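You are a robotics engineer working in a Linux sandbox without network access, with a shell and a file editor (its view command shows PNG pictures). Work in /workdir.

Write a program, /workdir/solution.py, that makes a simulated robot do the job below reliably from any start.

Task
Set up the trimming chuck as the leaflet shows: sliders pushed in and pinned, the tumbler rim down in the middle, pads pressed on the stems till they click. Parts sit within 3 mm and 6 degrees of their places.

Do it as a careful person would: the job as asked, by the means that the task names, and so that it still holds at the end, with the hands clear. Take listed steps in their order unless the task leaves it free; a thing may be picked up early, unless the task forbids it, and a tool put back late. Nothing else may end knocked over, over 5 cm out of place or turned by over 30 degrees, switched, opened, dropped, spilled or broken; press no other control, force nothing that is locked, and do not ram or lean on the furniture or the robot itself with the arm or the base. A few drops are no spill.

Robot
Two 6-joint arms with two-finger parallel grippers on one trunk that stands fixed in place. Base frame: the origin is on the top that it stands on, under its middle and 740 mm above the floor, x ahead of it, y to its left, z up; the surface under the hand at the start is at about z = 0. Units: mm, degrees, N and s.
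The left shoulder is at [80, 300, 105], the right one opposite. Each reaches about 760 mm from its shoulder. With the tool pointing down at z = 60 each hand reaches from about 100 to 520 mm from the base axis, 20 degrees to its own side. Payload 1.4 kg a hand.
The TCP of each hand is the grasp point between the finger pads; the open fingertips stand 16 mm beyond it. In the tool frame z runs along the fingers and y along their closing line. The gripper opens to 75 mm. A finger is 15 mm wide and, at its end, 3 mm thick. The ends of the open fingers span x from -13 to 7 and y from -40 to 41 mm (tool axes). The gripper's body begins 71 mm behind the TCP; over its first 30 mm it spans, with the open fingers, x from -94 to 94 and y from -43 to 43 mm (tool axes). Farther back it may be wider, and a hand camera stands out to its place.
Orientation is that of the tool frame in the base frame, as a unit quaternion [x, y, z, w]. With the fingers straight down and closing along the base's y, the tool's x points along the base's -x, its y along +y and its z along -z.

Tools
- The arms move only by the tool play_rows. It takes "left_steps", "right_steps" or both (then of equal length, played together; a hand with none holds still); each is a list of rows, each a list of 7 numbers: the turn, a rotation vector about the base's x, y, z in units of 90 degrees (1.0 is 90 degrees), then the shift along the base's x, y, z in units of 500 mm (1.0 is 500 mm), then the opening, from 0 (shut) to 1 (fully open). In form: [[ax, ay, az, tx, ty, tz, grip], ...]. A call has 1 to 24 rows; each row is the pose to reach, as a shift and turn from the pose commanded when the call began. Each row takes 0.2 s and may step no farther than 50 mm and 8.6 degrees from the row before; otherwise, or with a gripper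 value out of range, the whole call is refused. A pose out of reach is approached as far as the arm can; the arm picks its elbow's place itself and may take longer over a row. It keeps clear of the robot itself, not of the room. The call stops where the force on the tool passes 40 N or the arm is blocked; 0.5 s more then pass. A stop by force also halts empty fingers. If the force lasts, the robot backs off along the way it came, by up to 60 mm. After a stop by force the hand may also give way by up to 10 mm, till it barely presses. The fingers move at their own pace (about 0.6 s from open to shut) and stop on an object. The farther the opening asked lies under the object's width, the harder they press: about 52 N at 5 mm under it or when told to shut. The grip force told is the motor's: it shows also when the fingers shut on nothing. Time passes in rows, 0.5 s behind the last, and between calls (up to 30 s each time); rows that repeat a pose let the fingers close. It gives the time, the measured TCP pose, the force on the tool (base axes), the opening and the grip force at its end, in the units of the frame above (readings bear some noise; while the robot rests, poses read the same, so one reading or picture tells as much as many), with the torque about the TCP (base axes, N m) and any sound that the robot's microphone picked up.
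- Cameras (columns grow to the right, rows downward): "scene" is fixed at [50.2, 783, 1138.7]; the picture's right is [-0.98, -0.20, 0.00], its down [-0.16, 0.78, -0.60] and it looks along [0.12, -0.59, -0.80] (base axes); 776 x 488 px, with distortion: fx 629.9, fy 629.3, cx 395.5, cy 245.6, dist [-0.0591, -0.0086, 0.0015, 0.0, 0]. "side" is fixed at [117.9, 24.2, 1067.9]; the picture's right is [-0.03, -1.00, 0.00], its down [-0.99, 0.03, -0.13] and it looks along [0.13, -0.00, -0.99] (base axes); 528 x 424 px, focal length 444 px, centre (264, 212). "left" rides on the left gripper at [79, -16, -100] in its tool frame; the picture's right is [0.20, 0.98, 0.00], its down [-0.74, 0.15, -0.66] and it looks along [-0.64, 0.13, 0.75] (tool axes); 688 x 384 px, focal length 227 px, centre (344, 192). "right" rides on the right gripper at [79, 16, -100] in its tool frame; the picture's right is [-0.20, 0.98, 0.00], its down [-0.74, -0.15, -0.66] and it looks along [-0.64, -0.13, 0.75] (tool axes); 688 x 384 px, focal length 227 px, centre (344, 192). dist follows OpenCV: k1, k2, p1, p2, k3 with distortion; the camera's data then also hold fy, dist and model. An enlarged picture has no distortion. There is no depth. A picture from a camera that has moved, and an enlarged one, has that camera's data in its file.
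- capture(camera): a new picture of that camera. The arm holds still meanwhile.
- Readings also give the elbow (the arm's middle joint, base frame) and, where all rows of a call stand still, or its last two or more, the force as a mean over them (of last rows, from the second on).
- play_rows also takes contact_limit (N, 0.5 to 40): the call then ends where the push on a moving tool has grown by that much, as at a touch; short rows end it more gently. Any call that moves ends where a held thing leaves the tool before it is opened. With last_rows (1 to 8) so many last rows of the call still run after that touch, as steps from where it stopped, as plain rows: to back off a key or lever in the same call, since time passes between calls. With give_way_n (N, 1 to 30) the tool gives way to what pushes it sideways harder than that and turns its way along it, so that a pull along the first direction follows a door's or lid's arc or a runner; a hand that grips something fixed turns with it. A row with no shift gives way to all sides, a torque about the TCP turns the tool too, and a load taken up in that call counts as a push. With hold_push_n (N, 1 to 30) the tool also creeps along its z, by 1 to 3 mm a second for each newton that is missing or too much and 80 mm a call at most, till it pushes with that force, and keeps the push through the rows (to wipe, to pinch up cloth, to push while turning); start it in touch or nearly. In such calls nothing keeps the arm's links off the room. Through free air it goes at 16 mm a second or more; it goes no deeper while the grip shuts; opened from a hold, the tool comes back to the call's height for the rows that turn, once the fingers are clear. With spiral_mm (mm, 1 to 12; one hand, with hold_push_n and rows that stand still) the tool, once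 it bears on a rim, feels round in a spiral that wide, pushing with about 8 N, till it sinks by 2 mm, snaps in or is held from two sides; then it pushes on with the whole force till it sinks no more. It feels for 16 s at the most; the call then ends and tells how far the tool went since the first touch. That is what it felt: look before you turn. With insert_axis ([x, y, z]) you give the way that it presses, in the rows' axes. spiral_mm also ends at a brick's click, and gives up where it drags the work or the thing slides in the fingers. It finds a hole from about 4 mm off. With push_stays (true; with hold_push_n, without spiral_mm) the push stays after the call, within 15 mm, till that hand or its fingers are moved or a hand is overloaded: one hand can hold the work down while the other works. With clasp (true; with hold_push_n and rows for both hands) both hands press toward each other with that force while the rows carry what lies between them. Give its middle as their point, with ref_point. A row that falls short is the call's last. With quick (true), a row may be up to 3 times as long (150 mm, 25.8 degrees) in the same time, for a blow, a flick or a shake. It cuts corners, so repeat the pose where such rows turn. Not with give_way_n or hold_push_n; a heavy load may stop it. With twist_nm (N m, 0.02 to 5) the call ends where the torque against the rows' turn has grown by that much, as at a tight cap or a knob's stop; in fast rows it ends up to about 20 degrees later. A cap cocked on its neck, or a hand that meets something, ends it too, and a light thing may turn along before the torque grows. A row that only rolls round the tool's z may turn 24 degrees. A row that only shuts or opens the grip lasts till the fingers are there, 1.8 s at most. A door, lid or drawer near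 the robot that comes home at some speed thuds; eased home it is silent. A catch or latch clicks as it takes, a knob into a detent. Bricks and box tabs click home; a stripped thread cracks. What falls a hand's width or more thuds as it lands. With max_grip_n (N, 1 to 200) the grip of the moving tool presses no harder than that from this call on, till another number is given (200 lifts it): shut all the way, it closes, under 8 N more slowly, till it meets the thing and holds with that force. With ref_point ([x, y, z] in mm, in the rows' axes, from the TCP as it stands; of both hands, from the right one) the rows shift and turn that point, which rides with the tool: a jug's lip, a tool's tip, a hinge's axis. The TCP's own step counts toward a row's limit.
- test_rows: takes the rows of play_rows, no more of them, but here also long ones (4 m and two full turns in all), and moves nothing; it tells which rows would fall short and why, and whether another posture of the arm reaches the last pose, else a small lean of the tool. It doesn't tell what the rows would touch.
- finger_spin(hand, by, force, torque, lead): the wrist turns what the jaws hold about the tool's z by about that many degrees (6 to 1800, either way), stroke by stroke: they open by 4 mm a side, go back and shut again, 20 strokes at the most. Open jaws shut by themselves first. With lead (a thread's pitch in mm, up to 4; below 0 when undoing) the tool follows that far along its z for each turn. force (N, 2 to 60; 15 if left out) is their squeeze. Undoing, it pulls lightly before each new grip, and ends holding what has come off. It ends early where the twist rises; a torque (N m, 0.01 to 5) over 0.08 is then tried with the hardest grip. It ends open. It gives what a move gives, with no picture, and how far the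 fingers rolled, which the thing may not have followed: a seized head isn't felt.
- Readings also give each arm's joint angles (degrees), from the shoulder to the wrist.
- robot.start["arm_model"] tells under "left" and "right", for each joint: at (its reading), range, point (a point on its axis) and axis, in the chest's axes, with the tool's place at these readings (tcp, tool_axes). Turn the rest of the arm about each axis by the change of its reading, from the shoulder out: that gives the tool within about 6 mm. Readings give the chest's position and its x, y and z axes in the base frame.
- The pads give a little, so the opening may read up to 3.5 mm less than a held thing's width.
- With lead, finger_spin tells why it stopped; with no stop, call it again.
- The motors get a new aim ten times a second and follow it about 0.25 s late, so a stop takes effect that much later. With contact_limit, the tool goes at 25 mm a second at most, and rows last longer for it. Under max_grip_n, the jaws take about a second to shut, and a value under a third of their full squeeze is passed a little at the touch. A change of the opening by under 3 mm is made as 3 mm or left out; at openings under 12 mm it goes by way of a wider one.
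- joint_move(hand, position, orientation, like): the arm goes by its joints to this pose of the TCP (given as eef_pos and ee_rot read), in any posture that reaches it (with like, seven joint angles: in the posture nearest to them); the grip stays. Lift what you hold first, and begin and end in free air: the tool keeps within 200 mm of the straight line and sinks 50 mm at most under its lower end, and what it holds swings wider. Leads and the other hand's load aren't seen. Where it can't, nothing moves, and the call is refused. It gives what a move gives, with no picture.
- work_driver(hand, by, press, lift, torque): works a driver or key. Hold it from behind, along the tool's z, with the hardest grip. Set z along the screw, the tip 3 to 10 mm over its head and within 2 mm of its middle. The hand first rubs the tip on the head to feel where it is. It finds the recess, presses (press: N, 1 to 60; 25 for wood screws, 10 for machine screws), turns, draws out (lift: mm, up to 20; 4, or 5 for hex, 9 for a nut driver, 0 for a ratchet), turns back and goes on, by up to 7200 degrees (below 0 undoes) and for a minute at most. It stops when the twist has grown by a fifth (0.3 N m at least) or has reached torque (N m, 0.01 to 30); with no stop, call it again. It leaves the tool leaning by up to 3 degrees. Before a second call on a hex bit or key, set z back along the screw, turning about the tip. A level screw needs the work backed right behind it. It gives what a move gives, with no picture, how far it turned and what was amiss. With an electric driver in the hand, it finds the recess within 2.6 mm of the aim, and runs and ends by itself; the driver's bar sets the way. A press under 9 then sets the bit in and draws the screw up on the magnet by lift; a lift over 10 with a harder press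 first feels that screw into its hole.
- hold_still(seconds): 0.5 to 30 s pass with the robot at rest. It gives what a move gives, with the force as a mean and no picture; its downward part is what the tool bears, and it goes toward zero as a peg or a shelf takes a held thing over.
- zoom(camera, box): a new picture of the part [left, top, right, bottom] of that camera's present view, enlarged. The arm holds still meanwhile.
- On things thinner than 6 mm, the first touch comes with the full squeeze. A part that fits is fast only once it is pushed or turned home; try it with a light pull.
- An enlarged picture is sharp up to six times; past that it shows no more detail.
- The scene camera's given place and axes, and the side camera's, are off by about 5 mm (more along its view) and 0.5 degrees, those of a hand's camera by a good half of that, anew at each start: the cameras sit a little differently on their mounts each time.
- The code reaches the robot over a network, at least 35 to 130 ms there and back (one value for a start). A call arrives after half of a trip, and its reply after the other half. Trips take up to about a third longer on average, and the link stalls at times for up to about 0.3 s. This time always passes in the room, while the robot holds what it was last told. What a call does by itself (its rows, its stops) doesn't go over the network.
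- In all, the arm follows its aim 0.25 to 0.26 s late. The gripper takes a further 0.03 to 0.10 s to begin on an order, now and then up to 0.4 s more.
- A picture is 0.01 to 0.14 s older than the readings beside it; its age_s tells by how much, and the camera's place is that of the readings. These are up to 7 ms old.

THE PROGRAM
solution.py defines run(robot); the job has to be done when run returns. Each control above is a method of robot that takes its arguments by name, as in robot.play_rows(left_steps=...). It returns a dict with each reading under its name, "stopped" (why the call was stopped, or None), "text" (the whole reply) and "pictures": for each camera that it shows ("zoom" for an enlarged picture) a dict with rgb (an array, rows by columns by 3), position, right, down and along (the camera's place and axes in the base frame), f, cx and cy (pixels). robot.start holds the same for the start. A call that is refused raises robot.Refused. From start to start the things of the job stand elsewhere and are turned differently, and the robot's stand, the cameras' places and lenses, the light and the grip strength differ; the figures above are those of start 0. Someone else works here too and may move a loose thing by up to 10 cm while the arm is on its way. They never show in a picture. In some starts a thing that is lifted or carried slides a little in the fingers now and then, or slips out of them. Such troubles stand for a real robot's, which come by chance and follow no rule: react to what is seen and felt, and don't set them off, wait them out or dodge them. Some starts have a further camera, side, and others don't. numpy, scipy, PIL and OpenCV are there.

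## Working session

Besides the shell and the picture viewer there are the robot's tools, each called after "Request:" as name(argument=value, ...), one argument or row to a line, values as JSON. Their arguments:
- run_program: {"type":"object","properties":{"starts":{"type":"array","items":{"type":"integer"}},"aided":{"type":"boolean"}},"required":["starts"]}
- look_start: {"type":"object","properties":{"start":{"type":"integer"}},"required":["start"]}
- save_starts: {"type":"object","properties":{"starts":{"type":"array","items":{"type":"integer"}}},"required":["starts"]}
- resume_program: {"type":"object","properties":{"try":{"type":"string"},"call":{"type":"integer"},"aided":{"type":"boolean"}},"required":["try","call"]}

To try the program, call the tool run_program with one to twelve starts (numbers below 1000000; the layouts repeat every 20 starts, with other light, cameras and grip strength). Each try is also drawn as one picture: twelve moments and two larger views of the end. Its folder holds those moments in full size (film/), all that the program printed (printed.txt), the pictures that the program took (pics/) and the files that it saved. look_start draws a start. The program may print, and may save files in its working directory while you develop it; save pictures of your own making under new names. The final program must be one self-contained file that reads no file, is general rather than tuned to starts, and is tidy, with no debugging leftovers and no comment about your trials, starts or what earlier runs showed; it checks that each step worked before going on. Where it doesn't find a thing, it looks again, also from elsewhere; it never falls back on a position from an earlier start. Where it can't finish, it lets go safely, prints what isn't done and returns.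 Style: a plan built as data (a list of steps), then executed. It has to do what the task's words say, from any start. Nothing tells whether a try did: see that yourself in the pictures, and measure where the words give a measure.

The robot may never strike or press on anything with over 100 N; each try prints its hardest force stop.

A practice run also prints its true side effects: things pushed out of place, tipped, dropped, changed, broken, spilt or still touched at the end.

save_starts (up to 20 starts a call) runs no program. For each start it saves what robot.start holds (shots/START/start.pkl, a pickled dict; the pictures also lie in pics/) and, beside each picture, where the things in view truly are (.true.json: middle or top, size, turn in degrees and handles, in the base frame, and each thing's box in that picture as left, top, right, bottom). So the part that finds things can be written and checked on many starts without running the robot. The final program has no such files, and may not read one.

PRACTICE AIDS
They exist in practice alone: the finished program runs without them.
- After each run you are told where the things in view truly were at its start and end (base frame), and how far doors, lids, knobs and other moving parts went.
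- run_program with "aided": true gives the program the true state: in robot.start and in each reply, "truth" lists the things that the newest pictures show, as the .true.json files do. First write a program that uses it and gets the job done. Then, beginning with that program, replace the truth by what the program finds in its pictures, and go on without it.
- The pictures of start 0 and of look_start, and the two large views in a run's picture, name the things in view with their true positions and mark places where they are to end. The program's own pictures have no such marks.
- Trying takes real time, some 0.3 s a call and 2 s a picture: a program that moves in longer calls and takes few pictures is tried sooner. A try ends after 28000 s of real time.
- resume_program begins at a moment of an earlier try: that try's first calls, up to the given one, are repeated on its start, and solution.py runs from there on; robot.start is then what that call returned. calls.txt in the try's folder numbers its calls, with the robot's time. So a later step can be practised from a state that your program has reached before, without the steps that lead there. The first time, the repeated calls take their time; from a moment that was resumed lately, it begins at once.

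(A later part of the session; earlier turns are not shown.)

```bash
cd /workdir; cat src/c_xparts.py src/d_cal.py src/e_find.py
```

```text
# ---------------------------------------------------------------- the parts
# Each part's origin is the middle of its foot, with z up as it sits in the chuck.

def slider_shape():
    def flange(z):
        return np.array([(-27, -13, z), (-24, -15, z), (27, -15, z), (27, 15, z), (-24, 15, z), (-27, 13, z)], float)

    deck, tower = box((-3.2, 27), (-11, 11), (3.8, 7.8)), box((-27, -3.2), (-11, 11), (3.8, 28))
    edges = loop(flange(0)) + loop(flange(3.8))[:5] + list(zip(flange(0), flange(3.8))) + box_edges(tower)
    edges += [edge for edge in box_edges(deck) if edge[1][0] > 0]
    edges += loop(circle(3.8, 7.8, 12) + [PIN_HOLE, 0, 0])
    return Shape([np.vstack([flange(0), flange(3.8)]), deck, tower], edges, spacing=0.94)


def leanings(*tilts, spins=(0,)):
    """Rotations that tip a part by each tilt towards all sides."""
    return [about(Z, side) @ about(Y, tilt) @ about(Z, spin - side) for tilt in tilts for spin in spins
            for side in (range(0, 360, 15 if tilt > 60 else 45) if tilt % 180 else (0,))]


class Hold:
    """One way to take a part: the tool's pose in the part's frame, the width there, and how unwelcome it is."""

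    def __init__(self, tool, width, cost):
        self.tool, self.width, self.cost = tool, width, cost


def holds_at(point, width, spins=(0,), cost=0.0):
    """Holds that pinch a part at a point, leaning by all angles about the closing line, deep or at the fingertips."""
    return [Hold(hand_pose(point, spin, lean) @ pose(None, -np.array(contact)), width, cost + extra + (lean / 30) ** 2)
            for spin in spins for lean in (*range(-170, 181, 10), -135, -55, -45, 45, 55, 135)
            for contact, extra in (((-1, 0, 7.5), 0), ((1, 0, 11.5), 1.5))]


class Kind:
    """What all parts of one sort share.

    tint: how surely a pixel has their colour, from the logarithms of red over green and green over blue.
    rests: the ways in which they may lie.  seats: their places in the chuck.  racked: their places in a rack.
    way: the points, from a seat, that lead into it.  depth: how far they go in once they are at its mouth."""

    def __init__(self, name, shape, tint, rests, holds, seats, way, depth, push,
                 painted=None, racked=(), round=True, squeeze=200):
        self.name, self.shape, self.tint, self.rests, self.seats = name, shape, tint, rests, seats
        self.way, self.depth, self.push = np.array(way, float), depth, push
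        self.painted, self.racked, self.round, self.squeeze = painted or shape, racked, round, squeeze
        self.spins = [pose(about(Z, spin)) for spin in (YAWS if round else (0,))]
        self.skin = np.vstack([skin(block.corners[::1 if len(block.corners) < 20 else 2], 5) for block in shape.blocks])
        self.holds = [hold for hold in holds
                      if shape.gap(carry(hold.tool, np.vstack(on_both_fingers(FINGER_SKIN, hold.width)))).min() > -2.5]


def in_channels(radius, z):
    return [channel @ pose(None, (radius, 0, z)) for channel in CHANNELS]


STEM_HOLE, PIN_HOLE, SLIDER_HOME = -18.0, 15.0, 59.0
PIN_HEAD = [(9, 15), (9, 31), (7, 33)]
YAWS = range(0, 360, 15)

SLIDER = Kind("slider", slider_shape(), round=False,
              tint=lambda u, v: -0.4 - u - v,
              rests=leanings(0, 22, spins=YAWS) + [about(Z, yaw) @ about(axis, tilt) for yaw in YAWS for axis, tilt in
                                                   ((X, 99), (X, -99), (Y, -90), (Y, 146))],
              holds=holds_at((-15, 0, 20), 22, (0, 180)) + holds_at((-15.1, 0, 20.5), 23.8, (90, 270), 0.7),
              seats=in_channels(SLIDER_HOME, CHANNEL_FLOOR), way=[(33, 0, 20), (33, 0, 0), (0, 0, 0)], depth=4.6, push=8)
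PIN = Kind("pin", turned_shape([[(2, 0), (3, 1), (3, 15)], PIN_HEAD], [(3, 1)] + PIN_HEAD),
           painted=turned_shape([PIN_HEAD], []),
           tint=lambda u, v: np.minimum(u - 0.33, (0.55 * u - v) * 1.5),
           rests=leanings(0, 25, 70, 90, 180), holds=holds_at((0, 0, 25), 18),
           racked=[pose(None, (x, 265, 12.9)) for x in (90, 35, -20)],
           seats=in_channels(SLIDER_HOME + PIN_HOLE, 28.7), way=[(0, 0, 30), (0, 0, 0)], depth=15, push=8)
STEM = Kind("stem", turned_shape([[(5, 0), (6, 1), (6, 48)], [(4, 48), (4, 59), (3, 60)]],
                                 [(6, 1), (6, 48), (4, 48), (4, 59), (3, 60)]),
            tint=None, rests=leanings(0, 90), holds=holds_at((0, 0, 39), 12),
            racked=[pose(None, (x, -175, 12)) for x in (90, 40, -10)],
            seats=in_channels(SLIDER_HOME + STEM_HOLE, 42), way=[(0, 0, 36), (0, 0, 0)], depth=21.8, push=8)
TUMBLER = Kind("tumbler", turned_shape([[(28, 0), (21.2, 83), (19.3, 85)]], [(28, 0), (21.2, 83), (19.3, 85)], 1.5),
               tint=lambda u, v: np.minimum(np.minimum(u - 0.34, v - 0.6 * u), 0.8 - v),
               rests=leanings(0, 16, 95, 180), holds=holds_at((0, 0, 68), 45.5), squeeze=18,
               seats=[pose(None, (0, 0, PLATE_TOP))], way=[(0, 0, 86), (0, 0, 0)], depth=12, push=3)
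PAD = Kind("pad", turned_shape([[(15, 0), (17, 2), (17, 18), (15, 20)]], [(4.5, 0), (15, 0), (17, 2), (17, 18), (15, 20)]),
           tint=lambda u, v: (v - 1.2 * u - 0.45) / 2,
           rests=leanings(0, 20, 40, 90, 140, 180), holds=holds_at((0, 0, 12.5), 34),
           seats=in_channels(SLIDER_HOME + STEM_HOLE, 90), way=[(0, 0, 32), (0, 0, 0)], depth=12, push=24)
KINDS = [SLIDER, PIN, STEM, TUMBLER, PAD]


class Part:
    """One part: where it lies and the views that tell so, or which arm holds it and how."""

    def __init__(self, kind, at, merit, views):
        self.kind, self.at, self.merit, self.views = kind, at, merit, views
        self.holder, self.in_hand, self.width = None, None, None
        self.seat = None

    def place(self):
        return self.holder.tool() @ self.in_hand if self.holder else self.at

    def middle(self):
        return carry(self.place(), self.kind.shape.middle)

    def corners(self):
        return carry(self.place(), self.kind.shape.corners)

    def doubt(self):
        return 0.0 if self.seat is not None else 1.5 if self.merit > 0.72 else 5.0

    def skin_in_hand(self):
        return carry(self.in_hand, self.kind.skin)


# ---------------------------------------------------------------- arm calibration

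def camera_mount(side):
    s = 1 if side == "left" else -1
    axes = np.array([[0.2029 * s, 0.9792, 0], [-0.7384, 0.153 * s, -0.6568], [-0.6431, 0.1332 * s, 0.7541]]).T
    u, _, vt = np.linalg.svd(axes)
    return pose(u @ vt, [78.6, -16.2 * s, -99.8])


def gravity_levers(q):
    """How hard the hand's weight bears on each joint, as a share of the most it can."""
    wrist = -150 * math.sin(q[1] + q[2] + q[3])
    elbow = wrist + FOREARM[0] * math.cos(q[1] + q[2]) + FOREARM[2] * math.sin(q[1] + q[2])
    return np.array([0, (elbow + UPPER_ARM * math.sin(q[1])) / 400, elbow / 300, wrist / 120, 0, 0])


class Calibration:
    """Where an arm truly is in the fixture's frame at given joint readings, learnt from its camera's views.

    Unknowns: the six joints' offsets and sags, the tilt and shift of the arm's foot."""

    SPREAD = np.r_[np.radians([4] + [2.5] * 5), np.radians([0.6] * 6), np.radians([0.15, 0.15, 0.01]), 25, 25, 2]
    SCATTER = np.r_[np.radians([0.15] * 3), [0.5] * 3]

    def __init__(self, side):
        self.side = side
        self.mount = camera_mount(side)
        self.restart(np.eye(4))

    def restart(self, base):
        self.first_base = self.base = base
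        self.x = np.zeros(len(self.SPREAD))
        self.covariance = np.diag(self.SPREAD ** 2)
        self.sightings = []

    def foot(self):
        return carry(self.base, ARM_FOOT[self.side])

    def links(self, q):
        bent = q + self.x[:6]
        points, axes, tool = links(self.side, bent + self.x[6:12] * gravity_levers(bent))
        return carry(self.base, points), axes @ self.base[:3, :3].T, self.base @ tool

    def joints(self, tool):
        """The readings at which the tool truly has this pose, or None."""
        q = joints_for(self.side, inverse(self.base) @ tool)
        return None if q is None else q - self.x[:6] - self.x[6:12] * gravity_levers(q)

    def camera(self, q):
        """The camera's pose, and how each unknown turns and shifts it."""
        points, axes, tool = self.links(q)
        camera = tool @ self.mount
        joint = np.r_[axes.T, np.cross(axes, camera[:3, 3] - points).T]
        foot = np.eye(6)
        foot[3:, :3] = np.cross(np.eye(3), camera[:3, 3] - points[0]).T
        return camera, np.c_[joint, joint * gravity_levers(q), foot]

    def doubt(self, q):
        terms = self.camera(q)[1]
        return terms @ self.covariance @ terms.T + np.diag(self.SCATTER ** 2)

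    def learn(self, q, camera, information):
        scatter = np.linalg.inv(information + 1e-6 * np.eye(6)) + np.diag(self.SCATTER ** 2)
        self.sightings = [s for s in self.sightings if abs(s[0] - q).max() > 0.05][-59:]
        self.sightings.append((q, camera, np.linalg.inv(scatter)))
        for _ in range(3 if len(self.sightings) < 6 else 1):
            self.solve()

    def solve(self):
        information = np.diag(self.SPREAD ** -2.0)
        pull = -information @ self.x
        for q, camera, weight in self.sightings:
            guess, terms = self.camera(q)
            miss = np.r_[turn_vector(camera @ inverse(guess)), camera[:3, 3] - guess[:3, 3]]
            if len(self.sightings) > 5:
                weight = weight / (1 + miss @ weight @ miss / 30)
            information += terms.T @ weight @ terms
            pull += terms.T @ weight @ miss
        self.covariance = np.linalg.inv(information)
        self.x = self.x + self.covariance @ pull
        self.base = moved(self.first_base, self.x[12:], carry(self.first_base, ARM_FOOT[self.side]))


# ---------------------------------------------------------------- finding the fixture, the leaflet, the fingers

def find_fixture(view):
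    """Fits the fixture in a view whose camera is known only roughly, in the robot's frame."""
    poses = flat_poses(np.arange(180, 520, 12), np.arange(-280, 281, 12), np.arange(-60, 60, 12))
    match = functools.partial(shade_match, view, PLATE_SHADES)
    at = poses[match(poses).argmax()]
    at = climb(match, at, at[:3, 3], (3, 3, 5), (8, 8, 12))
    fits = [fit_edges(FIXTURE, at @ channel, [view], belief(3, 8), [8, 6, 4, 3, 2]) for channel in CHANNELS]
    return max(fits, key=lambda fit: fit.count * fit.support)


def find_leaflet(views):
    def match(poses):
        return sum(shade_match(view, LEAFLET_SHADES, poses) for view in views)

    poses = flat_poses(np.arange(145, 290, 8), np.arange(-240, 241, 12), np.arange(-24, 25, 4))
    at = climb(match, poses[match(poses).argmax()], 200 * X, (0.01, 0.01, 3), (6, 8, 0.01))
    return fit_edges(LEAFLET, at, views, belief((0.05, 0.05, 2), (5, 5, 0.1)), [6, 4, 3, 2])


def find_fingers(views):
    """Fits the open fingers in views whose cameras stand where they are meant to, in the tool frame."""
    camera = views[0].camera
    across = np.arange(-10, 10.1, 0.7)
    poses = [pose(None, camera[:3, :3] @ shift) for shift in itertools.product(across, across, np.arange(-12, 13, 3))]
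    at = poses[sum(edge_match(view, OPEN_FINGERS, poses) for view in views).argmax()]
    return fit_edges(OPEN_FINGERS, at, views, belief(0.3, 4), [7, 5, 3, 2], pivot=camera[:3, 3])


# ---------------------------------------------------------------- finding parts

GROUND = Shape([block.corners for block in TABLE.blocks + FIXTURE.blocks])
WORK_AREA = np.array([[-300, -470], [230, 440]])


def colour_ratios(rgb):
    light = np.log(rgb + 4)
    return light[..., :2] - light[..., 1:]


def plate_colour(views):
    """The colour cast of a camera, from the grey plate."""
    points = PLATE_SHADES[0][PLATE_SHADES[1] == 1]
    seen = [sample(view.smooth(), view.project(points))[view.shows(points)] for view in views]
    return np.median(colour_ratios(np.vstack(seen)), 0)


def paint(kind, view):
    """For each pixel, from -1 where it hasn't a kind's colour to 1 where it has."""
    if kind.name not in view.layers:
        u, v = np.moveaxis(colour_ratios(view.smooth()) - view.cast, -1, 0)
        view.layers[kind.name] = np.clip(kind.tint(u, v) / 0.04, -1, 1) * (view.smooth().max(2) > 22)
    return view.layers[kind.name].astype(np.float32)


def open_pixels(view, distance):
    """Pixels where nothing known stands in front of something this far from the camera."""
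    free = np.ones((view.height, view.width), np.uint8)
    for shape, at, _ in view.screens:
        if shape.radius > 100 or np.linalg.norm(carry(at, shape.middle) - view.camera[:3, 3]) < distance:
            free &= 1 - view.silhouette(shape, at)
    return cv2.erode(free, np.ones((3, 3)))


def colour_agreement(kind, at, view):
    """The share of a part's picture that has its colour, less the share of a band round it; and how much is in view."""
    small = view.around(carry(at, kind.painted.middle), kind.painted.radius * 1.5, 64)
    free = open_pixels(small, np.linalg.norm(carry(at, kind.shape.middle) - view.camera[:3, 3])) * small.valid
    whole = small.silhouette(kind.painted, at)
    others = [small.silhouette(shape, place) for shape, place, _ in view.screens if shape is kind.shape]
    inside, band = whole * free, (cv2.dilate(whole, np.ones((7, 7))) - whole) * free * (1 - np.max(others + [0 * whole], 0))
    colour = (paint(kind, small) + 1) / 2
    return ((colour * inside).sum() / (inside.sum() + 1) - (colour * band).sum() / (band.sum() + 20),
            inside.sum() / (whole.sum() + 1))


def height_over_ground(kind, at):
    return GROUND.gap(carry(at, kind.skin)).min()


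def is_upright(at):
    return at[2, 2] > 0.9995


def distance_to(view, point):
    return np.linalg.norm(point - view.camera[:3, 3])


def refit(kind, at, views, prior=None, mm=3.0, pivot=None, expected=None):
    """Fits a part that lies within some mm of a guess. Without a prior, one that stands upright stays so, at its height."""
    if prior is None:
        prior = belief((0.2, 0.2, 8), (3, 3, 0.7)) if is_upright(at) else belief(8, 3)
    middle, radius = carry(at, kind.shape.middle), kind.shape.radius + 12
    views = [view.behind(*view.screens, (FIXTURE, HERE, -1.0)) for view in views]
    scales = [view.f / distance_to(view, middle) for view in views]
    coarse = [view.around(middle, radius, int(4 * radius)) if scale > 2.5 else view for view, scale in zip(views, scales)]
    expected = at if expected is None else expected
    fit = fit_edges(kind.shape, at, coarse, prior, [max(3, mm * min(max(scales), 2)), 3, 2], pivot, expected)
    if max(scales) > 2.5:
        fit = fit_edges(kind.shape, fit.at, views, prior, [max(scales) * 0.7 + 2, 4, 3], pivot, expected)
    return fit


def merit(kind, fit, views):
    """How well some views bear out a fitted part: near 1 for a true one."""
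    socketed = any(not differ(kind, fit.at, seat, 4, 8) for seat in [*kind.racked, *kind.seats])
    afloat = 0 if socketed else max(0, abs(height_over_ground(kind, fit.at)) - 2) / 15
    if kind.tint is None:
        return fit.support - afloat
    agreements, shares = np.array([colour_agreement(kind, fit.at, view) for view in views]).T
    agreement = agreements @ shares / (shares.sum() + 1e-3)
    return (fit.support + agreement) / 2 * min(1, 0.4 + shares.max()) - afloat - 0.04 * (not is_upright(fit.at))


def guesses_for(kind, view, pixel, tries):
    """Some poses, all different, in which a part would cover a patch of its colour."""
    middle = kind.painted.middle
    rough = view.at_height(pixel, BOARD_TOP + middle[2])
    small = view.around(rough, kind.painted.radius * 2.4, 84)
    signal = paint(kind, small) * open_pixels(small, distance_to(view, rough)) * small.valid
    floors = [0.0, BOARD_TOP] + [PLATE_TOP, CHANNEL_FLOOR] * bool(np.hypot(rough[0], rough[1]) < 150)
    guesses = []
    for rest, floor in itertools.product(kind.rests, floors):
        height = floor - ((kind.shape.corners - middle) @ rest[2]).min()
        at = pose(rest, small.at_height(np.array([small.cx, small.cy]), height) - rest @ middle)
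        stamp = small.silhouette(kind.painted, at)[18:-18, 18:-18].astype(np.float32)
        _, score, _, corner = cv2.minMaxLoc(cv2.matchTemplate(signal, stamp, cv2.TM_CCORR))
        place = small.at_height(np.array([small.cx, small.cy]) + corner - 18, height)
        guesses.append((score, pose(rest, place - rest @ middle)))
    guesses = [at for _, at in sorted(guesses, key=lambda guess: -guess[0])]
    guesses = [at for at in guesses[:40 * tries] if abs(height_over_ground(kind, at)) < (3 if is_upright(at) else 6)]
    chosen = [seat for seat in kind.racked if np.linalg.norm(carry(seat, middle) - rough) < 25]
    chosen += [at for at in guesses if is_upright(at)][:1]
    for at in guesses:
        if len(chosen) <= tries and all(differ(kind, at, other, 5, 25) for other in chosen):
            chosen.append(at)
    return chosen


def best_fit(kind, guesses, views):
    """The pose, fitted from one of the guesses, that the views bear out best, and its merit."""
    fits = [refit(kind, at, views) for at in guesses]
    return max([(fit.at, merit(kind, fit, views)) for fit in fits] + [(HERE, -1)], key=lambda found: found[1])


def offset(kind, a, b):
    """How far two poses of a part lie apart (mm, degrees); a round part's turn about its axis doesn't count."""
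    distance = np.linalg.norm(carry(a, kind.shape.middle) - carry(b, kind.shape.middle))
    return distance, angle(a[:3, 2], b[:3, 2]) if kind.round else apart(a, b)[1]


def differ(kind, a, b, mm, degrees):
    distance, turned = offset(kind, a, b)
    return distance > mm or turned > degrees


def covers(kind, at, view, pixel):
    """Whether a pixel lies on or next to a part."""
    sight = carry(at, kind.painted.middle) - view.camera[:3, 3]
    return np.linalg.norm(np.cross(sight, unit(view.rays(pixel)))) < kind.painted.radius + 4


def patches(kind, view):
    """The middles of patches of a kind's colour that nothing known explains and that may be such a part."""
    coloured = (paint(kind, view) > 0).astype(np.uint8)
    for shape, at, _ in view.screens:
        if shape is kind.shape or shape.radius > 100:
            coloured &= 1 - cv2.dilate(view.silhouette(shape, at), np.ones((5, 5)))
    count, labels, stats, middles = cv2.connectedComponentsWithStats(cv2.morphologyEx(coloured, cv2.MORPH_OPEN, np.ones((3, 3))))
    found = []
    for k in np.argsort(-stats[1:, 4]) + 1:
        place = view.at_height(middles[k], BOARD_TOP + kind.painted.middle[2])
        depth = carry(inverse(view.camera), place)[2]
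        size = stats[k, 4] / (view.f * kind.painted.radius / depth) ** 2
        within = (place[:2] > WORK_AREA[0]).all() and (place[:2] < WORK_AREA[1]).all()
        if within and 0.35 < size < 12 and np.linalg.norm(place - view.camera[:3, 3]) < 400:
            found.append(middles[k])
    return found
```

```bash
cd /workdir; cat src/f_arm.py src/g_room.py src/h_cell.py
```

```text
# ---------------------------------------------------------------- moving an arm

class Setback(Exception):
    """A move that didn't go as meant; the step that made it may be tried again."""


def joint_friction(q):
    """How far each joint usually trails its command while it turns."""
    return np.radians([0.3, 0.05, 0.1, 0.45, 0.42, 0.42] + [0, 0.8, 0.6, 0.3, 0, 0] * abs(gravity_levers(q)))


class Arm:
    """One arm: q is what its joints read, meant is where they should be, and aim is their command.

    The joints are soft and stick, so each is commanded past its goal by what it is known to trail."""

    STIFFNESS = np.array([80, 80, 80, 10, 10, 10.0])
    ROCKING = 1.4 * np.array([1, 1, -1, 1, -1, -1])

    def __init__(self, robot, side):
        self.robot, self.side = robot, side
        self.calibration = Calibration(side)
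        self.trim = HERE
        self.cast = np.zeros(2)
        self.grip = FULL_OPENING
        self.load = None
        self.clicks = 0
        self.sag, self.sense = np.zeros(6), np.zeros(6)
        self.read(robot.start)
        self.aim = self.meant = self.q

    def read(self, reply):
        told = pose(Rotation.from_quat(reply[self.side + "_ee_rot"]).as_matrix(), reply[self.side + "_eef_pos"])
        q = joints_for(self.side, told)
        self.q = self.q if q is None else q
        self.opening = reply[self.side + "_opening"]
        self.clicks += "click" in reply.get("text", "")
        self.reply = reply

    def tool(self, q=None):
        return self.trim @ self.calibration.links(self.q if q is None else q)[2]

    def camera(self):
        return self.tool() @ self.calibration.mount

    def width(self):
        """The true gap between the fingers."""
        return self.load.width if self.load else self.opening

    def joints(self, tool, margin=1.5):
        """The readings for a tool pose, or None where the arm can't take it."""
        q = self.calibration.joints(inverse(self.trim) @ tool)
        return q if slack(self.side, q) > margin else None

    def line(self, goal, step):
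        """Readings along a straight move of the tool."""
        start = self.tool(self.meant)
        distance, degrees = apart(start, goal)
        count = int(max(distance / step, degrees / 4)) + 1
        path = [self.joints(between(start, goal, (k + 1) / count), 0) for k in range(count)]
        if any(q is None for q in path):
            raise Setback(f"the {self.side} arm can't reach")
        return path

    def rebase(self, rise=0.0):
        """Commands the arm to where it stands, so that its command is known again."""
        told = tool_at(self.side, self.q + self.sag - np.radians([0, rise, 0, 0, 0, 0]))
        try:
            self.read(self.robot.joint_move(hand=self.side, position=told[:3, 3].tolist(),
                                            orientation=Rotation.from_matrix(told[:3, :3]).as_quat().tolist()))
        except self.robot.Refused:
            print(f"The {self.side} arm goes on from its last command.")
        self.aim = self.meant = joints_for(self.side, told)

    def play(self, aims, **options):
        """Commands the joints through these angles, in rows that are short enough."""
        limits = JOINT_RANGE[self.side]
        rows, last = [], self.aim
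        for aim in np.clip(aims, limits[:, 0], limits[:, 1]):
            distance, degrees = apart(tool_at(self.side, last), tool_at(self.side, aim))
            count = int(max(distance / 36, degrees / 6.5, abs(aim - last).max() / 0.12)) + 1
            rows += list(np.linspace(last, aim, count + 1)[1:])
            last = aim
        for first in range(0, len(rows), 24):
            start = tool_at(self.side, self.aim)
            steps = [[*turn_vector(p @ inverse(start)) / (math.pi / 2), *(p[:3, 3] - start[:3, 3]) / 500,
                      self.grip / FULL_OPENING] for p in (tool_at(self.side, row) for row in rows[first:first + 24])]
            self.read(self.robot.play_rows(**{self.side + "_steps": np.array(steps).tolist()}, **options))
            self.aim = rows[first:first + 24][-1]
            if self.reply["stopped"]:
                reason = self.reply["stopped"]
                self.rebase()
                raise Setback(f"the {self.side} arm was stopped: {reason}")

    def follow(self, path, rest=1, lead=0.0):
        """Moves along joint angles, and waits some rows at their end."""
        aims = []
        for q in path:
            moving = abs(q - self.meant) > math.radians(0.08)
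            self.sense = np.where(moving, np.sign(q - self.meant), self.sense)
            self.meant = np.where(moving, q, self.meant)
            aims.append(q + self.sag + joint_friction(q) * self.sense + lead)
        self.play(aims + aims[-1:] * rest)

    def glide(self, goal, step=10, rest=1):
        self.follow(self.line(goal, step), rest)

    def approach(self, goal, point, trust):
        """Comes down on a goal with a slight turn about a point, and gives by how much it misses that point.

        All joints slide all the way, so they always end on the same side of their play and friction.
        The miss is made up for from now on, by the share that trust gives."""
        end = self.line(goal, math.inf)[-1]
        axes = self.calibration.links(end)[1]
        twists = [np.radians([pitch, 1.2, roll]) @ axes[3:] for pitch in (0, 1.2, -1.2) for roll in (1.2, -1.2)]
        starts = [q for q in (self.joints(moved(goal, np.r_[twist, 8 * Z], point), 0) for twist in twists) if q is not None]
        start = max(starts, key=lambda q: min(0.016, *abs(end - q) * [1.8, 1, 1, 1, 1, 1]), default=end)
        self.follow([start, start, *np.linspace(start, end, 8)[1:]])
        self.sag = self.sag + trust * np.clip(end - self.q, -0.012, 0.012)
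        print('     approach',carry(self.tool() @ inverse(goal), point) - point,np.degrees(end-start))  #DBG
        return carry(self.tool() @ inverse(goal), point) - point

    def settle(self, goal, point, tolerance):
        """Comes down on a goal again and again till a point that rides with the tool is near enough."""
        for attempt in range(5):
            miss = self.approach(goal, point, 0.45 if attempt < 2 else 0.3)
            if math.hypot(miss[0], miss[1]) < tolerance * (1 + attempt / 5) and abs(miss[2]) < tolerance + 1.5:
                break

    def lead_for(self, force, point):
        """How far to command each joint past its place so that the tool pushes at a point with a force."""
        points, axes, _ = self.calibration.links(self.q)
        return np.cross(axes, point - points) @ force / 1000 / self.STIFFNESS

    def short_of(self, goal, along):
        return (goal[:3, 3] - self.tool()[:3, 3]) @ unit(along)

    def press(self, goal, point, push, bearing=0.0):
        """Pushes at a point in the tool frame with a force, rocking a little, and keeps to the force's line through a goal."""
        self.meant = self.line(shifted(goal, -self.short_of(goal, push) * unit(push)), math.inf)[-1]
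        self.sense = np.zeros(6)
        steady = self.meant + self.sag + self.lead_for(push + bearing, carry(self.tool(), point))
        rise = np.linspace(self.aim, steady, int(abs(steady - self.aim).max() / 0.02) + 2)[1:]
        self.play([*rise, *(steady + sign * self.ROCKING * joint_friction(self.q) for sign in (1, -1, 1, -1, 0.5, 0))])
        print('     press %.1f N short %.1f'%(np.linalg.norm(push),self.short_of(goal,push)),self.tool()[:3,3]-goal[:3,3],self.reply[self.side+'_ft_force'],self.clicks)  #DBG
        return self.short_of(goal, push)

    def relax(self):
        """Takes the push off the tool where it stands."""
        self.meant, self.sense = self.q, np.zeros(6)
        self.play(list(np.linspace(self.aim, self.q, int(abs(self.aim - self.q).max() / 0.03) + 2)[1:]))

    def set_grip(self, opening, **options):
        self.grip = float(np.clip(opening, 0, FULL_OPENING))
        self.play([self.aim] * 3, **options)


# ---------------------------------------------------------------- keeping clear

class Obstacles:
    """Placed shapes that an arm has to keep clear of."""

    def __init__(self, placed):
        self.planes, middles, halves = [], [], []
        for shape, at, grown in placed:
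            for block in shape.blocks:
                normals = block.planes[:, :3] @ at[:3, :3].T
                self.planes.append((normals, block.planes[:, 3] - normals @ at[:3, 3] - grown))
                corners = carry(at, block.corners)
                middles.append((corners.max(0) + corners.min(0)) / 2)
                halves.append((corners.max(0) - corners.min(0)) / 2 + grown)
        self.middles, self.halves = np.array(middles), np.array(halves)

    def room(self, points, needs, enough=12.0):
        """The least room that any point has beyond what it needs, counted up to enough."""
        reach = needs.max() + enough
        low, high = points.min(0), points.max(0)
        near = (abs(self.middles - (low + high) / 2) < self.halves + (high - low) / 2 + reach).all(1)
        for k in np.flatnonzero(near):
            normals, offsets = self.planes[k]
            gaps = np.maximum((abs(points - self.middles[k]) - self.halves[k]).max(1), -50) - needs
            close = gaps < enough
            if close.any():
                enough = min(enough, np.maximum((points[close] @ normals.T + offsets).max(1) - needs[close], gaps[close]).min())
        return enough

    def hand_room(self, arm, q, opening, load=None, enough=12.0):
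        """The room round an arm at these readings, and round what it carries (points in the tool frame)."""
        (_, shoulder, elbow, knuckle, wrist, _), axes, tool = arm.calibration.links(q)
        points, needs = hand_skin(arm.side, round(opening))
        points = carry(tool, points)
        for group in (points[:, 2] < 60, points[:, 2] >= 60):
            if group.any():
                enough = self.room(points[group], needs[group], enough)
        along = np.clip((points[::8] - shoulder) @ (elbow - shoulder) / UPPER_ARM ** 2, 0, 1)
        enough = min(enough, np.linalg.norm(points[::8] - shoulder - np.outer(along, elbow - shoulder), axis=1).min() - 50)
        limbs = np.vstack([np.linspace(elbow, knuckle, 7), wrist, wrist + 45 * axes[4]])
        enough = self.room(limbs, np.full(len(limbs), 48.0), enough)
        if load is not None:
            enough = self.room(carry(tool, load), np.ones(len(load)), enough)
        return enough


LIFTS = np.radians([(0, *lift, 0, 0) for lift in ((0, 0, 0), (-7, 0, 3), (-14, 0, 6), (-18, 12, 4), (-24, 0, 8),
                                                  (-30, 18, 4), (-38, 8, 8))])
SWEEP = np.array([450, 450, 350, 250, 200, 130])


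def route(arm, goal, obstacles, overhead):
    """Joint angles that lead an arm, with what it holds, to the goal through free air; None where none are found.

    It rises, crosses and comes down. A long crossing clears the overhead obstacles as well if it can."""
    opening, load = max(arm.grip, arm.width()), arm.load and arm.load.skin_in_hand()
    low, high = (JOINT_RANGE[arm.side] + [0.05, -0.05]).T
    ups, downs = ([tuple(end)] + [tuple(np.clip(end + lift, low, high)) for lift in LIFTS[1:]] for end in (arm.q, goal))
    tight = {end: min(obstacles.hand_room(arm, np.array(end), opening, load) - 1, 10) for end in (ups[0], downs[0])}

    @functools.lru_cache(None)
    def clear(start, end, things):
        a, b = np.array(start), np.array(end)
        count = int(abs(b - a) @ SWEEP / 18) + 1
        coarse_first = sorted(range(1, count + 1), key=lambda k: -(k & -k))
        return all(things.hand_room(arm, a + k / count * (b - a), opening, load)
                   >= min(10, tight.get(start, 10) + k, tight.get(end, 10) + count - k) for k in coarse_first)

    far = apart(arm.tool(), arm.tool(goal))[0] > 90
    for crossing in [overhead] * bool(far) + [obstacles]:
        for i, k in sorted(itertools.product(range(len(LIFTS)), repeat=2), key=lambda pair: max(pair) + sum(pair)):
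            if (clear(ups[i], downs[k], crossing) and (i == 0 or clear(ups[0], ups[i], obstacles))
                    and (k == 0 or clear(downs[k], downs[0], obstacles))):
                return [np.array(q) for q in [ups[i]] * bool(i) + [downs[k]] * bool(k)] + [goal]
    return None


# ---------------------------------------------------------------- the robot at its table

UNSEEN = Shape([box((-300, 170), (-480, 480), (0, 98))])
PARKED = {"left": np.radians([30, -22, 20, -24, 0, 0]), "right": np.radians([-30, -22, 20, -24, 0, 0])}
SEARCH_GRID = np.array(list(itertools.product(np.arange(-275, 180, 35.0), np.arange(-455, 440, 35.0), (24,))))
FIRST_VIEWS = [(320, 90, 45), (300, 200, 30), (270, 40, 55), (350, 150, 60), (230, 150, 30), (300, 0, 70)]


class Cell:
    """The arms, and what is known of the things on the table."""

    def __init__(self, robot):
        self.robot = robot
        self.arms = [Arm(robot, "left"), Arm(robot, "right")]
        self.parts = [Part(STEM, at, 0.5, []) for at in STEM.racked]
        self.leaflet = pose(None, (145, 0, 0))
        self.unseen = SEARCH_GRID
        self.wary = True

    def of_kind(self, kind):
        return [part for part in self.parts if part.kind is kind]

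    def loose(self, kind):
        return [part for part in self.of_kind(kind) if part.seat is None and not part.holder]

    def seated(self, kind, seat):
        return next((part for part in self.of_kind(kind) if part.seat == seat), None)

    def obstacles(self, *without, blanket=False):
        feet = [arm.calibration.foot() * [1, 1, 0] for arm in self.arms if arm.calibration.sightings]
        placed = [(TABLE, HERE, 0), (FIXTURE, HERE, 0), (RING, HERE, 0), (LEAFLET, self.leaflet, 4)]
        base = next(arm.calibration.base for arm in self.arms if arm.calibration.sightings)
        placed += [(ARM_BASE, pose(base[:3, :3], foot), 0) for foot in feet]
        placed.append((CAMERA_POLE, pose(None, np.mean(feet, 0) - 60 * base[:3, 0] if len(feet) == 2 else base[:3, 3]), 0))
        placed += [(part.kind.shape, part.at, part.doubt()) for part in self.parts if not part.holder and part not in without]
        return Obstacles(placed + [(UNSEEN, HERE, 0)] * (self.wary or blanket))

    def travel(self, arm, goal, rest=1):
        """Takes an arm through free air to these readings; the other arm makes way first."""
        for other in self.arms:
            if other is not arm:
                self.park(other)
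        self.swing(arm, goal, rest)

    def park(self, arm):
        if abs(arm.q - PARKED[arm.side]).max() > 0.1:
            self.swing(arm, PARKED[arm.side], 0)

    def swing(self, arm, goal, rest):
        path = route(arm, goal, self.obstacles(), self.obstacles(blanket=True))
        if path is None:
            raise Setback(f"no free way for the {arm.side} arm")
        arm.trim, arm.sag = HERE, np.zeros(6)
        arm.follow(path, rest)

    def screened(self, view, *without):
        """A view that knows what may stand in front of these parts."""
        parts = [(part.kind.shape, part.place(), 0.3) for part in self.parts if part not in without]
        return view.behind(view.hand, (LEAFLET, self.leaflet, 0), *parts)

    def placed(self, view, arm):
        view.camera, view.cast = arm.camera(), arm.cast
        view.hand = (hand_shape(round(arm.width())), arm.tool(), 1.0)
        return self.screened(view)

    def picture(self, arm, box=None):
        if box is None:
            return self.placed(View(self.robot.capture(camera=arm.side)["pictures"][arm.side]), arm)
        return self.placed(View(self.robot.zoom(camera=arm.side, box=box)["pictures"]["zoom"]), arm)

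    def close_up(self, arm, wide, points):
        """An enlarged picture of the part of a wide one that holds these points."""
        pixels = wide.project(points)
        size = np.array([wide.width, wide.height])
        half = size * np.clip((np.ptp(pixels, axis=0) / size).max() * 0.6, 1 / 12, 0.5)
        middle = np.clip((pixels.min(0) + pixels.max(0)) / 2, half, size - half)
        return self.picture(arm, np.r_[middle - half, middle + half].round().astype(int).tolist())

    def look(self, arm, closely=None):
        """A wide picture, and an enlarged one of some points if asked; the fixture in them tells where the hand is."""
        views = [self.picture(arm)]
        if closely is not None:
            views.append(self.close_up(arm, views[0], closely))
        guess = views[0].camera
        prior = np.linalg.inv(4 * arm.calibration.doubt(arm.q))
        for reaches in ([5, 3, 2], [12, 9, 6, 4, 3, 2]):
            fit = fit_edges(FIXTURE, HERE, views[:1], prior, reaches, guess[:3, 3])
            if fit.support > 0.68:
                break
        else:
            start = climb(functools.partial(shade_match, views[0], PLATE_SHADES), HERE, guess[:3, 3], 1.5, 5)
            other = fit_edges(FIXTURE, start, views[:1], prior / 4, [6, 4, 3, 2], guess[:3, 3], HERE)
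            fit = other if other.count > max(400, 1.2 * fit.count) else fit
        if fit.count > 80 and fit.support > 0.55:
            if closely is not None:
                fit = fit_edges(FIXTURE, fit.at, views, prior, [4, 2.5], guess[:3, 3], HERE)
            camera = inverse(fit.at) @ guess
            arm.calibration.learn(arm.q, camera, fit.information)
            arm.trim = camera @ inverse(arm.calibration.camera(arm.q)[0])
            views = [self.placed(view, arm) for view in views]
        LOG.append(dict(what='look',side=arm.side,q=arm.q,views=views,fit=fit,guess=guess,reply=arm.reply,tool=arm.tool(),width=arm.width(),n=self.robot.n,parts=[(p.kind.name,p.place(),p.merit,p.seat,bool(p.holder)) for p in self.parts]))  #DBG
        return views

    def vantage(self, point, distance, arms=None, avoid=()):
        """An arm, and readings at which its camera sees the point from about this far below the tool."""
        options = []
        for arm, heading, lean in itertools.product(arms or self.arms, range(0, 360, 15), (-15, -5, 5, 15, 25, 35)):
            tool = hand_pose(point, heading, lean)
            for farther in (0, 25, 50):
                q = arm.joints(shifted(tool, -(distance + farther) * tool[:3, 2]))
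                if q is not None and not any(apart(arm.tool(q), other)[1] < 40 for other in avoid):
                    cost = abs(q - arm.q).sum() + abs(q[5]) / 2 + abs(lean) / 12 + farther / 20 + 2 / slack(arm.side, q)
                    options.append((cost + 1.5 * (abs(arm.q - PARKED[arm.side]).max() < 0.1), arm, q))
        obstacles = self.obstacles()
        for _, arm, q in sorted(options, key=lambda option: option[0])[:120]:
            if obstacles.hand_room(arm, q, arm.grip) >= 8:
                return arm, q
        return None, None

    def meet_fixture(self, arm):
        """Finds the fixture with an arm's camera, and learns how the arm and the camera truly stand."""
        s = 1 if arm.side == "left" else -1
        for x, y, heading in FIRST_VIEWS:
            arm.follow([joints_for(arm.side, hand_pose((x, s * y, 155), -s * heading, 8))])
            view = self.picture(arm)
            fit = find_fixture(view.behind(view.hand))
            if fit.support > 0.62 and fit.count > 600:
                break
        else:
            raise Setback("the chuck plate was not found")
        camera = inverse(fit.at) @ arm.camera()
        yaw = about(Z, -math.degrees(math.atan2(fit.at[1, 0], fit.at[0, 0])))
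        arm.calibration.restart(pose(yaw, -yaw @ fit.at[:3, 3] * [1, 1, 0]))
        arm.calibration.learn(arm.q, camera, fit.information)
        wides, fingers = [], []
        for point in (None, (-40, 70 * s, 28), (30, 10 * s, 28), (-70, -10 * s, 28)):
            if point is not None:
                q = self.vantage(point, 115, [arm], [view.camera @ inverse(arm.calibration.mount) for view in wides])[1]
                if q is None:
                    continue
                self.swing(arm, q, 1)
            wide, close = self.look(arm, carry(arm.tool(), box((7,), (-52, 52), (-25, 25))))
            wides.append(wide)
            fingers.append(close.behind())
            fingers[-1].camera = camera_mount(arm.side)
            fit = find_fingers(fingers)
            arm.calibration.mount = inverse(fit.at) @ camera_mount(arm.side)
            arm.calibration.solve()
        print('fingers %.2f'%fit.support,(inverse(fit.at)@camera_mount(arm.side))[:3,3]-camera_mount(arm.side)[:3,3])  #DBG
        if fit.support < 0.5:
            raise Setback(f"the {arm.side} camera doesn't show its fingers")
        arm.cast = plate_colour(wides)
        for view in wides:
            view.cast = arm.cast
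        return wides

    def get_bearings(self):
        """Calibrates both arms on the fixture, and finds the leaflet."""
        for arm in self.arms:
            arm.rebase(4)
            arm.follow([PARKED[arm.side]], 0)
        wides = []
        for arm in self.arms:
            wides += self.meet_fixture(arm)
            if arm is self.arms[0]:
                self.park(arm)
        self.leaflet = find_leaflet([view.behind(view.hand) for view in wides]).at
        for view in wides[1:4] + wides[5:]:
            self.notice(view)

    # ------------------------------------------------------------ keeping track of the parts

    def notice(self, view, *studied):
        """Brings the loose parts up to date with a wide picture."""
        for kind in KINDS:
            if kind.tint is None:
                continue
            verdicts = {part: self.verdict(part, view) for part in self.loose(kind) if part not in studied}
            doubted = [part for part, verdict in verdicts.items() if verdict != "fine"]
            for pixel in patches(kind, self.screened(view, *doubted)):
                known = next((part for part in doubted if covers(kind, part.at, view, pixel)), None)
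                self.identify(kind, view, pixel, known, 3)
                doubted = [part for part in doubted if part is not known]
            self.parts = [part for part in self.parts if part not in doubted or verdicts[part] != "gone"]
            surplus = len(self.of_kind(kind)) - len(kind.seats)
            if surplus > 0:
                weakest = sorted(self.loose(kind), key=lambda part: part.merit + (part in studied))[:surplus]
                self.parts = [part for part in self.parts if part not in weakest or part.merit > 0.65]
        view = self.screened(view)
        self.unseen = self.unseen[~(view.shows(self.unseen, 14) & (np.linalg.norm(self.unseen - view.camera[:3, 3], axis=1) < 330))]

    def verdict(self, part, view):
        """What a view says of a loose part: that it is fine, gone, or worth a new fit."""
        distance = distance_to(view, part.middle())
        if distance > 380 or not view.inside(view.project(part.middle()), 8):
            return "fine"
        agreement, share = colour_agreement(part.kind, part.at, self.screened(view, part))
        if share < 0.6:
            return "fine"
        news = all(angle(part.middle() - view.camera[:3, 3], part.middle() - old.camera[:3, 3]) > 20
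                   or distance < 0.8 * distance_to(old, part.middle()) for old in part.views)
        unsure = part.merit < 0.75 or not is_upright(part.at)
        return "gone" if agreement < 0.2 else "unsure" if agreement < 0.5 or (unsure and news) else "fine"

    def identify(self, kind, view, pixel, known, tries):
        """Fits a part to a patch of its colour, along with its earlier views where it hasn't moved since."""
        views = [view]
        guesses = guesses_for(kind, self.screened(view, known), pixel, tries)
        at, score = best_fit(kind, guesses + [known.at] if known else guesses, [self.screened(view, known)])
        if known and known.views:
            both = views + sorted(known.views, key=lambda old: distance_to(old, known.middle()) / old.f ** 0.5)[:2]
            joint_at, joint_score = best_fit(kind, [at, known.at, *guesses], [self.screened(v, known) for v in both])
            if joint_score > score - 0.17:
                at, score, views = joint_at, joint_score, both
        print('   id',kind.name,'known' if known else 'new',carry(at,kind.shape.middle).round(),'tilt %.0f merit %.2f views %d'%(angle(at[:3,2],Z),score,len(views)))  #DBG
        if known:
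            if score > min(0.45, known.merit):
                known.at, known.merit, known.views = at, score, views
        elif score > 0.45 and all(offset(kind, at, part.place())[0] > kind.painted.radius for part in self.of_kind(kind)):
            self.parts.append(Part(kind, at, score, views))

    def missing(self, kinds):
        return [kind for kind in kinds if sum(part.merit >= 0.5 for part in self.of_kind(kind)) < len(kind.seats)]

    def search(self, kinds, near=None):
        """Looks round, first at the board or near a given point, till all parts of these kinds are known."""
        while self.missing(kinds) and len(self.unseen):
            beyond = np.maximum(abs(self.unseen[:, :2]) - BOARD_HALF, 0) if near is None else self.unseen[:, :2] - near[:2]
            weights = np.exp(-np.linalg.norm(beyond, axis=1) / 70)
            spacing = np.linalg.norm(self.unseen[:, None] - self.unseen, axis=2)
            best = (np.exp(-(spacing / 90) ** 2) @ weights).argmax()
            point = self.unseen[best]
            self.unseen = self.unseen[spacing[best] > 30]
            arm, q = self.vantage(point, 125, [arm for arm in self.arms if not arm.load])
            print('  search',point,arm and arm.side,len(self.unseen),[k.name for k in self.missing(kinds)])  #DBG
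            if arm:
                self.travel(arm, q)
                self.notice(self.look(arm)[0])

    def study(self, arm, part):
        """Looks closely at a part that lies before the hand; tells whether it is there, and forgets it if not."""
        kind = part.kind
        wide, close = self.look(arm, carry(pose(None, part.middle()), box(*[np.array([-1, 1]) * (0.6 * kind.shape.radius + 8)] * 3)))
        at, score = best_fit(kind, [part.at], [self.screened(close, part)])
        if score > 0.74 and is_upright(at) or kind.tint is None:
            part.at, part.merit, part.views = at, score, [close]
        else:
            part.merit = min(part.merit, 0.4)
            for view in (close, wide):
                pixel = next((p for p in patches(kind, self.screened(view, part)) if covers(kind, part.at, view, p)), None)
                if pixel is not None and part.merit < 0.7:
                    self.identify(kind, view, pixel, part, 7)
        print('   study',kind.name,part.middle(),'tilt %.0f merit %.2f'%(angle(part.at[:3,2],Z),part.merit),'first %.2f'%score)  #DBG
        LOG[-1]['fitted']=[(kind.name,part.at)]  #DBG
        found = part.merit > 0.5
        if not found:
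            self.parts.remove(part)
        self.notice(wide, part)
        return found
```

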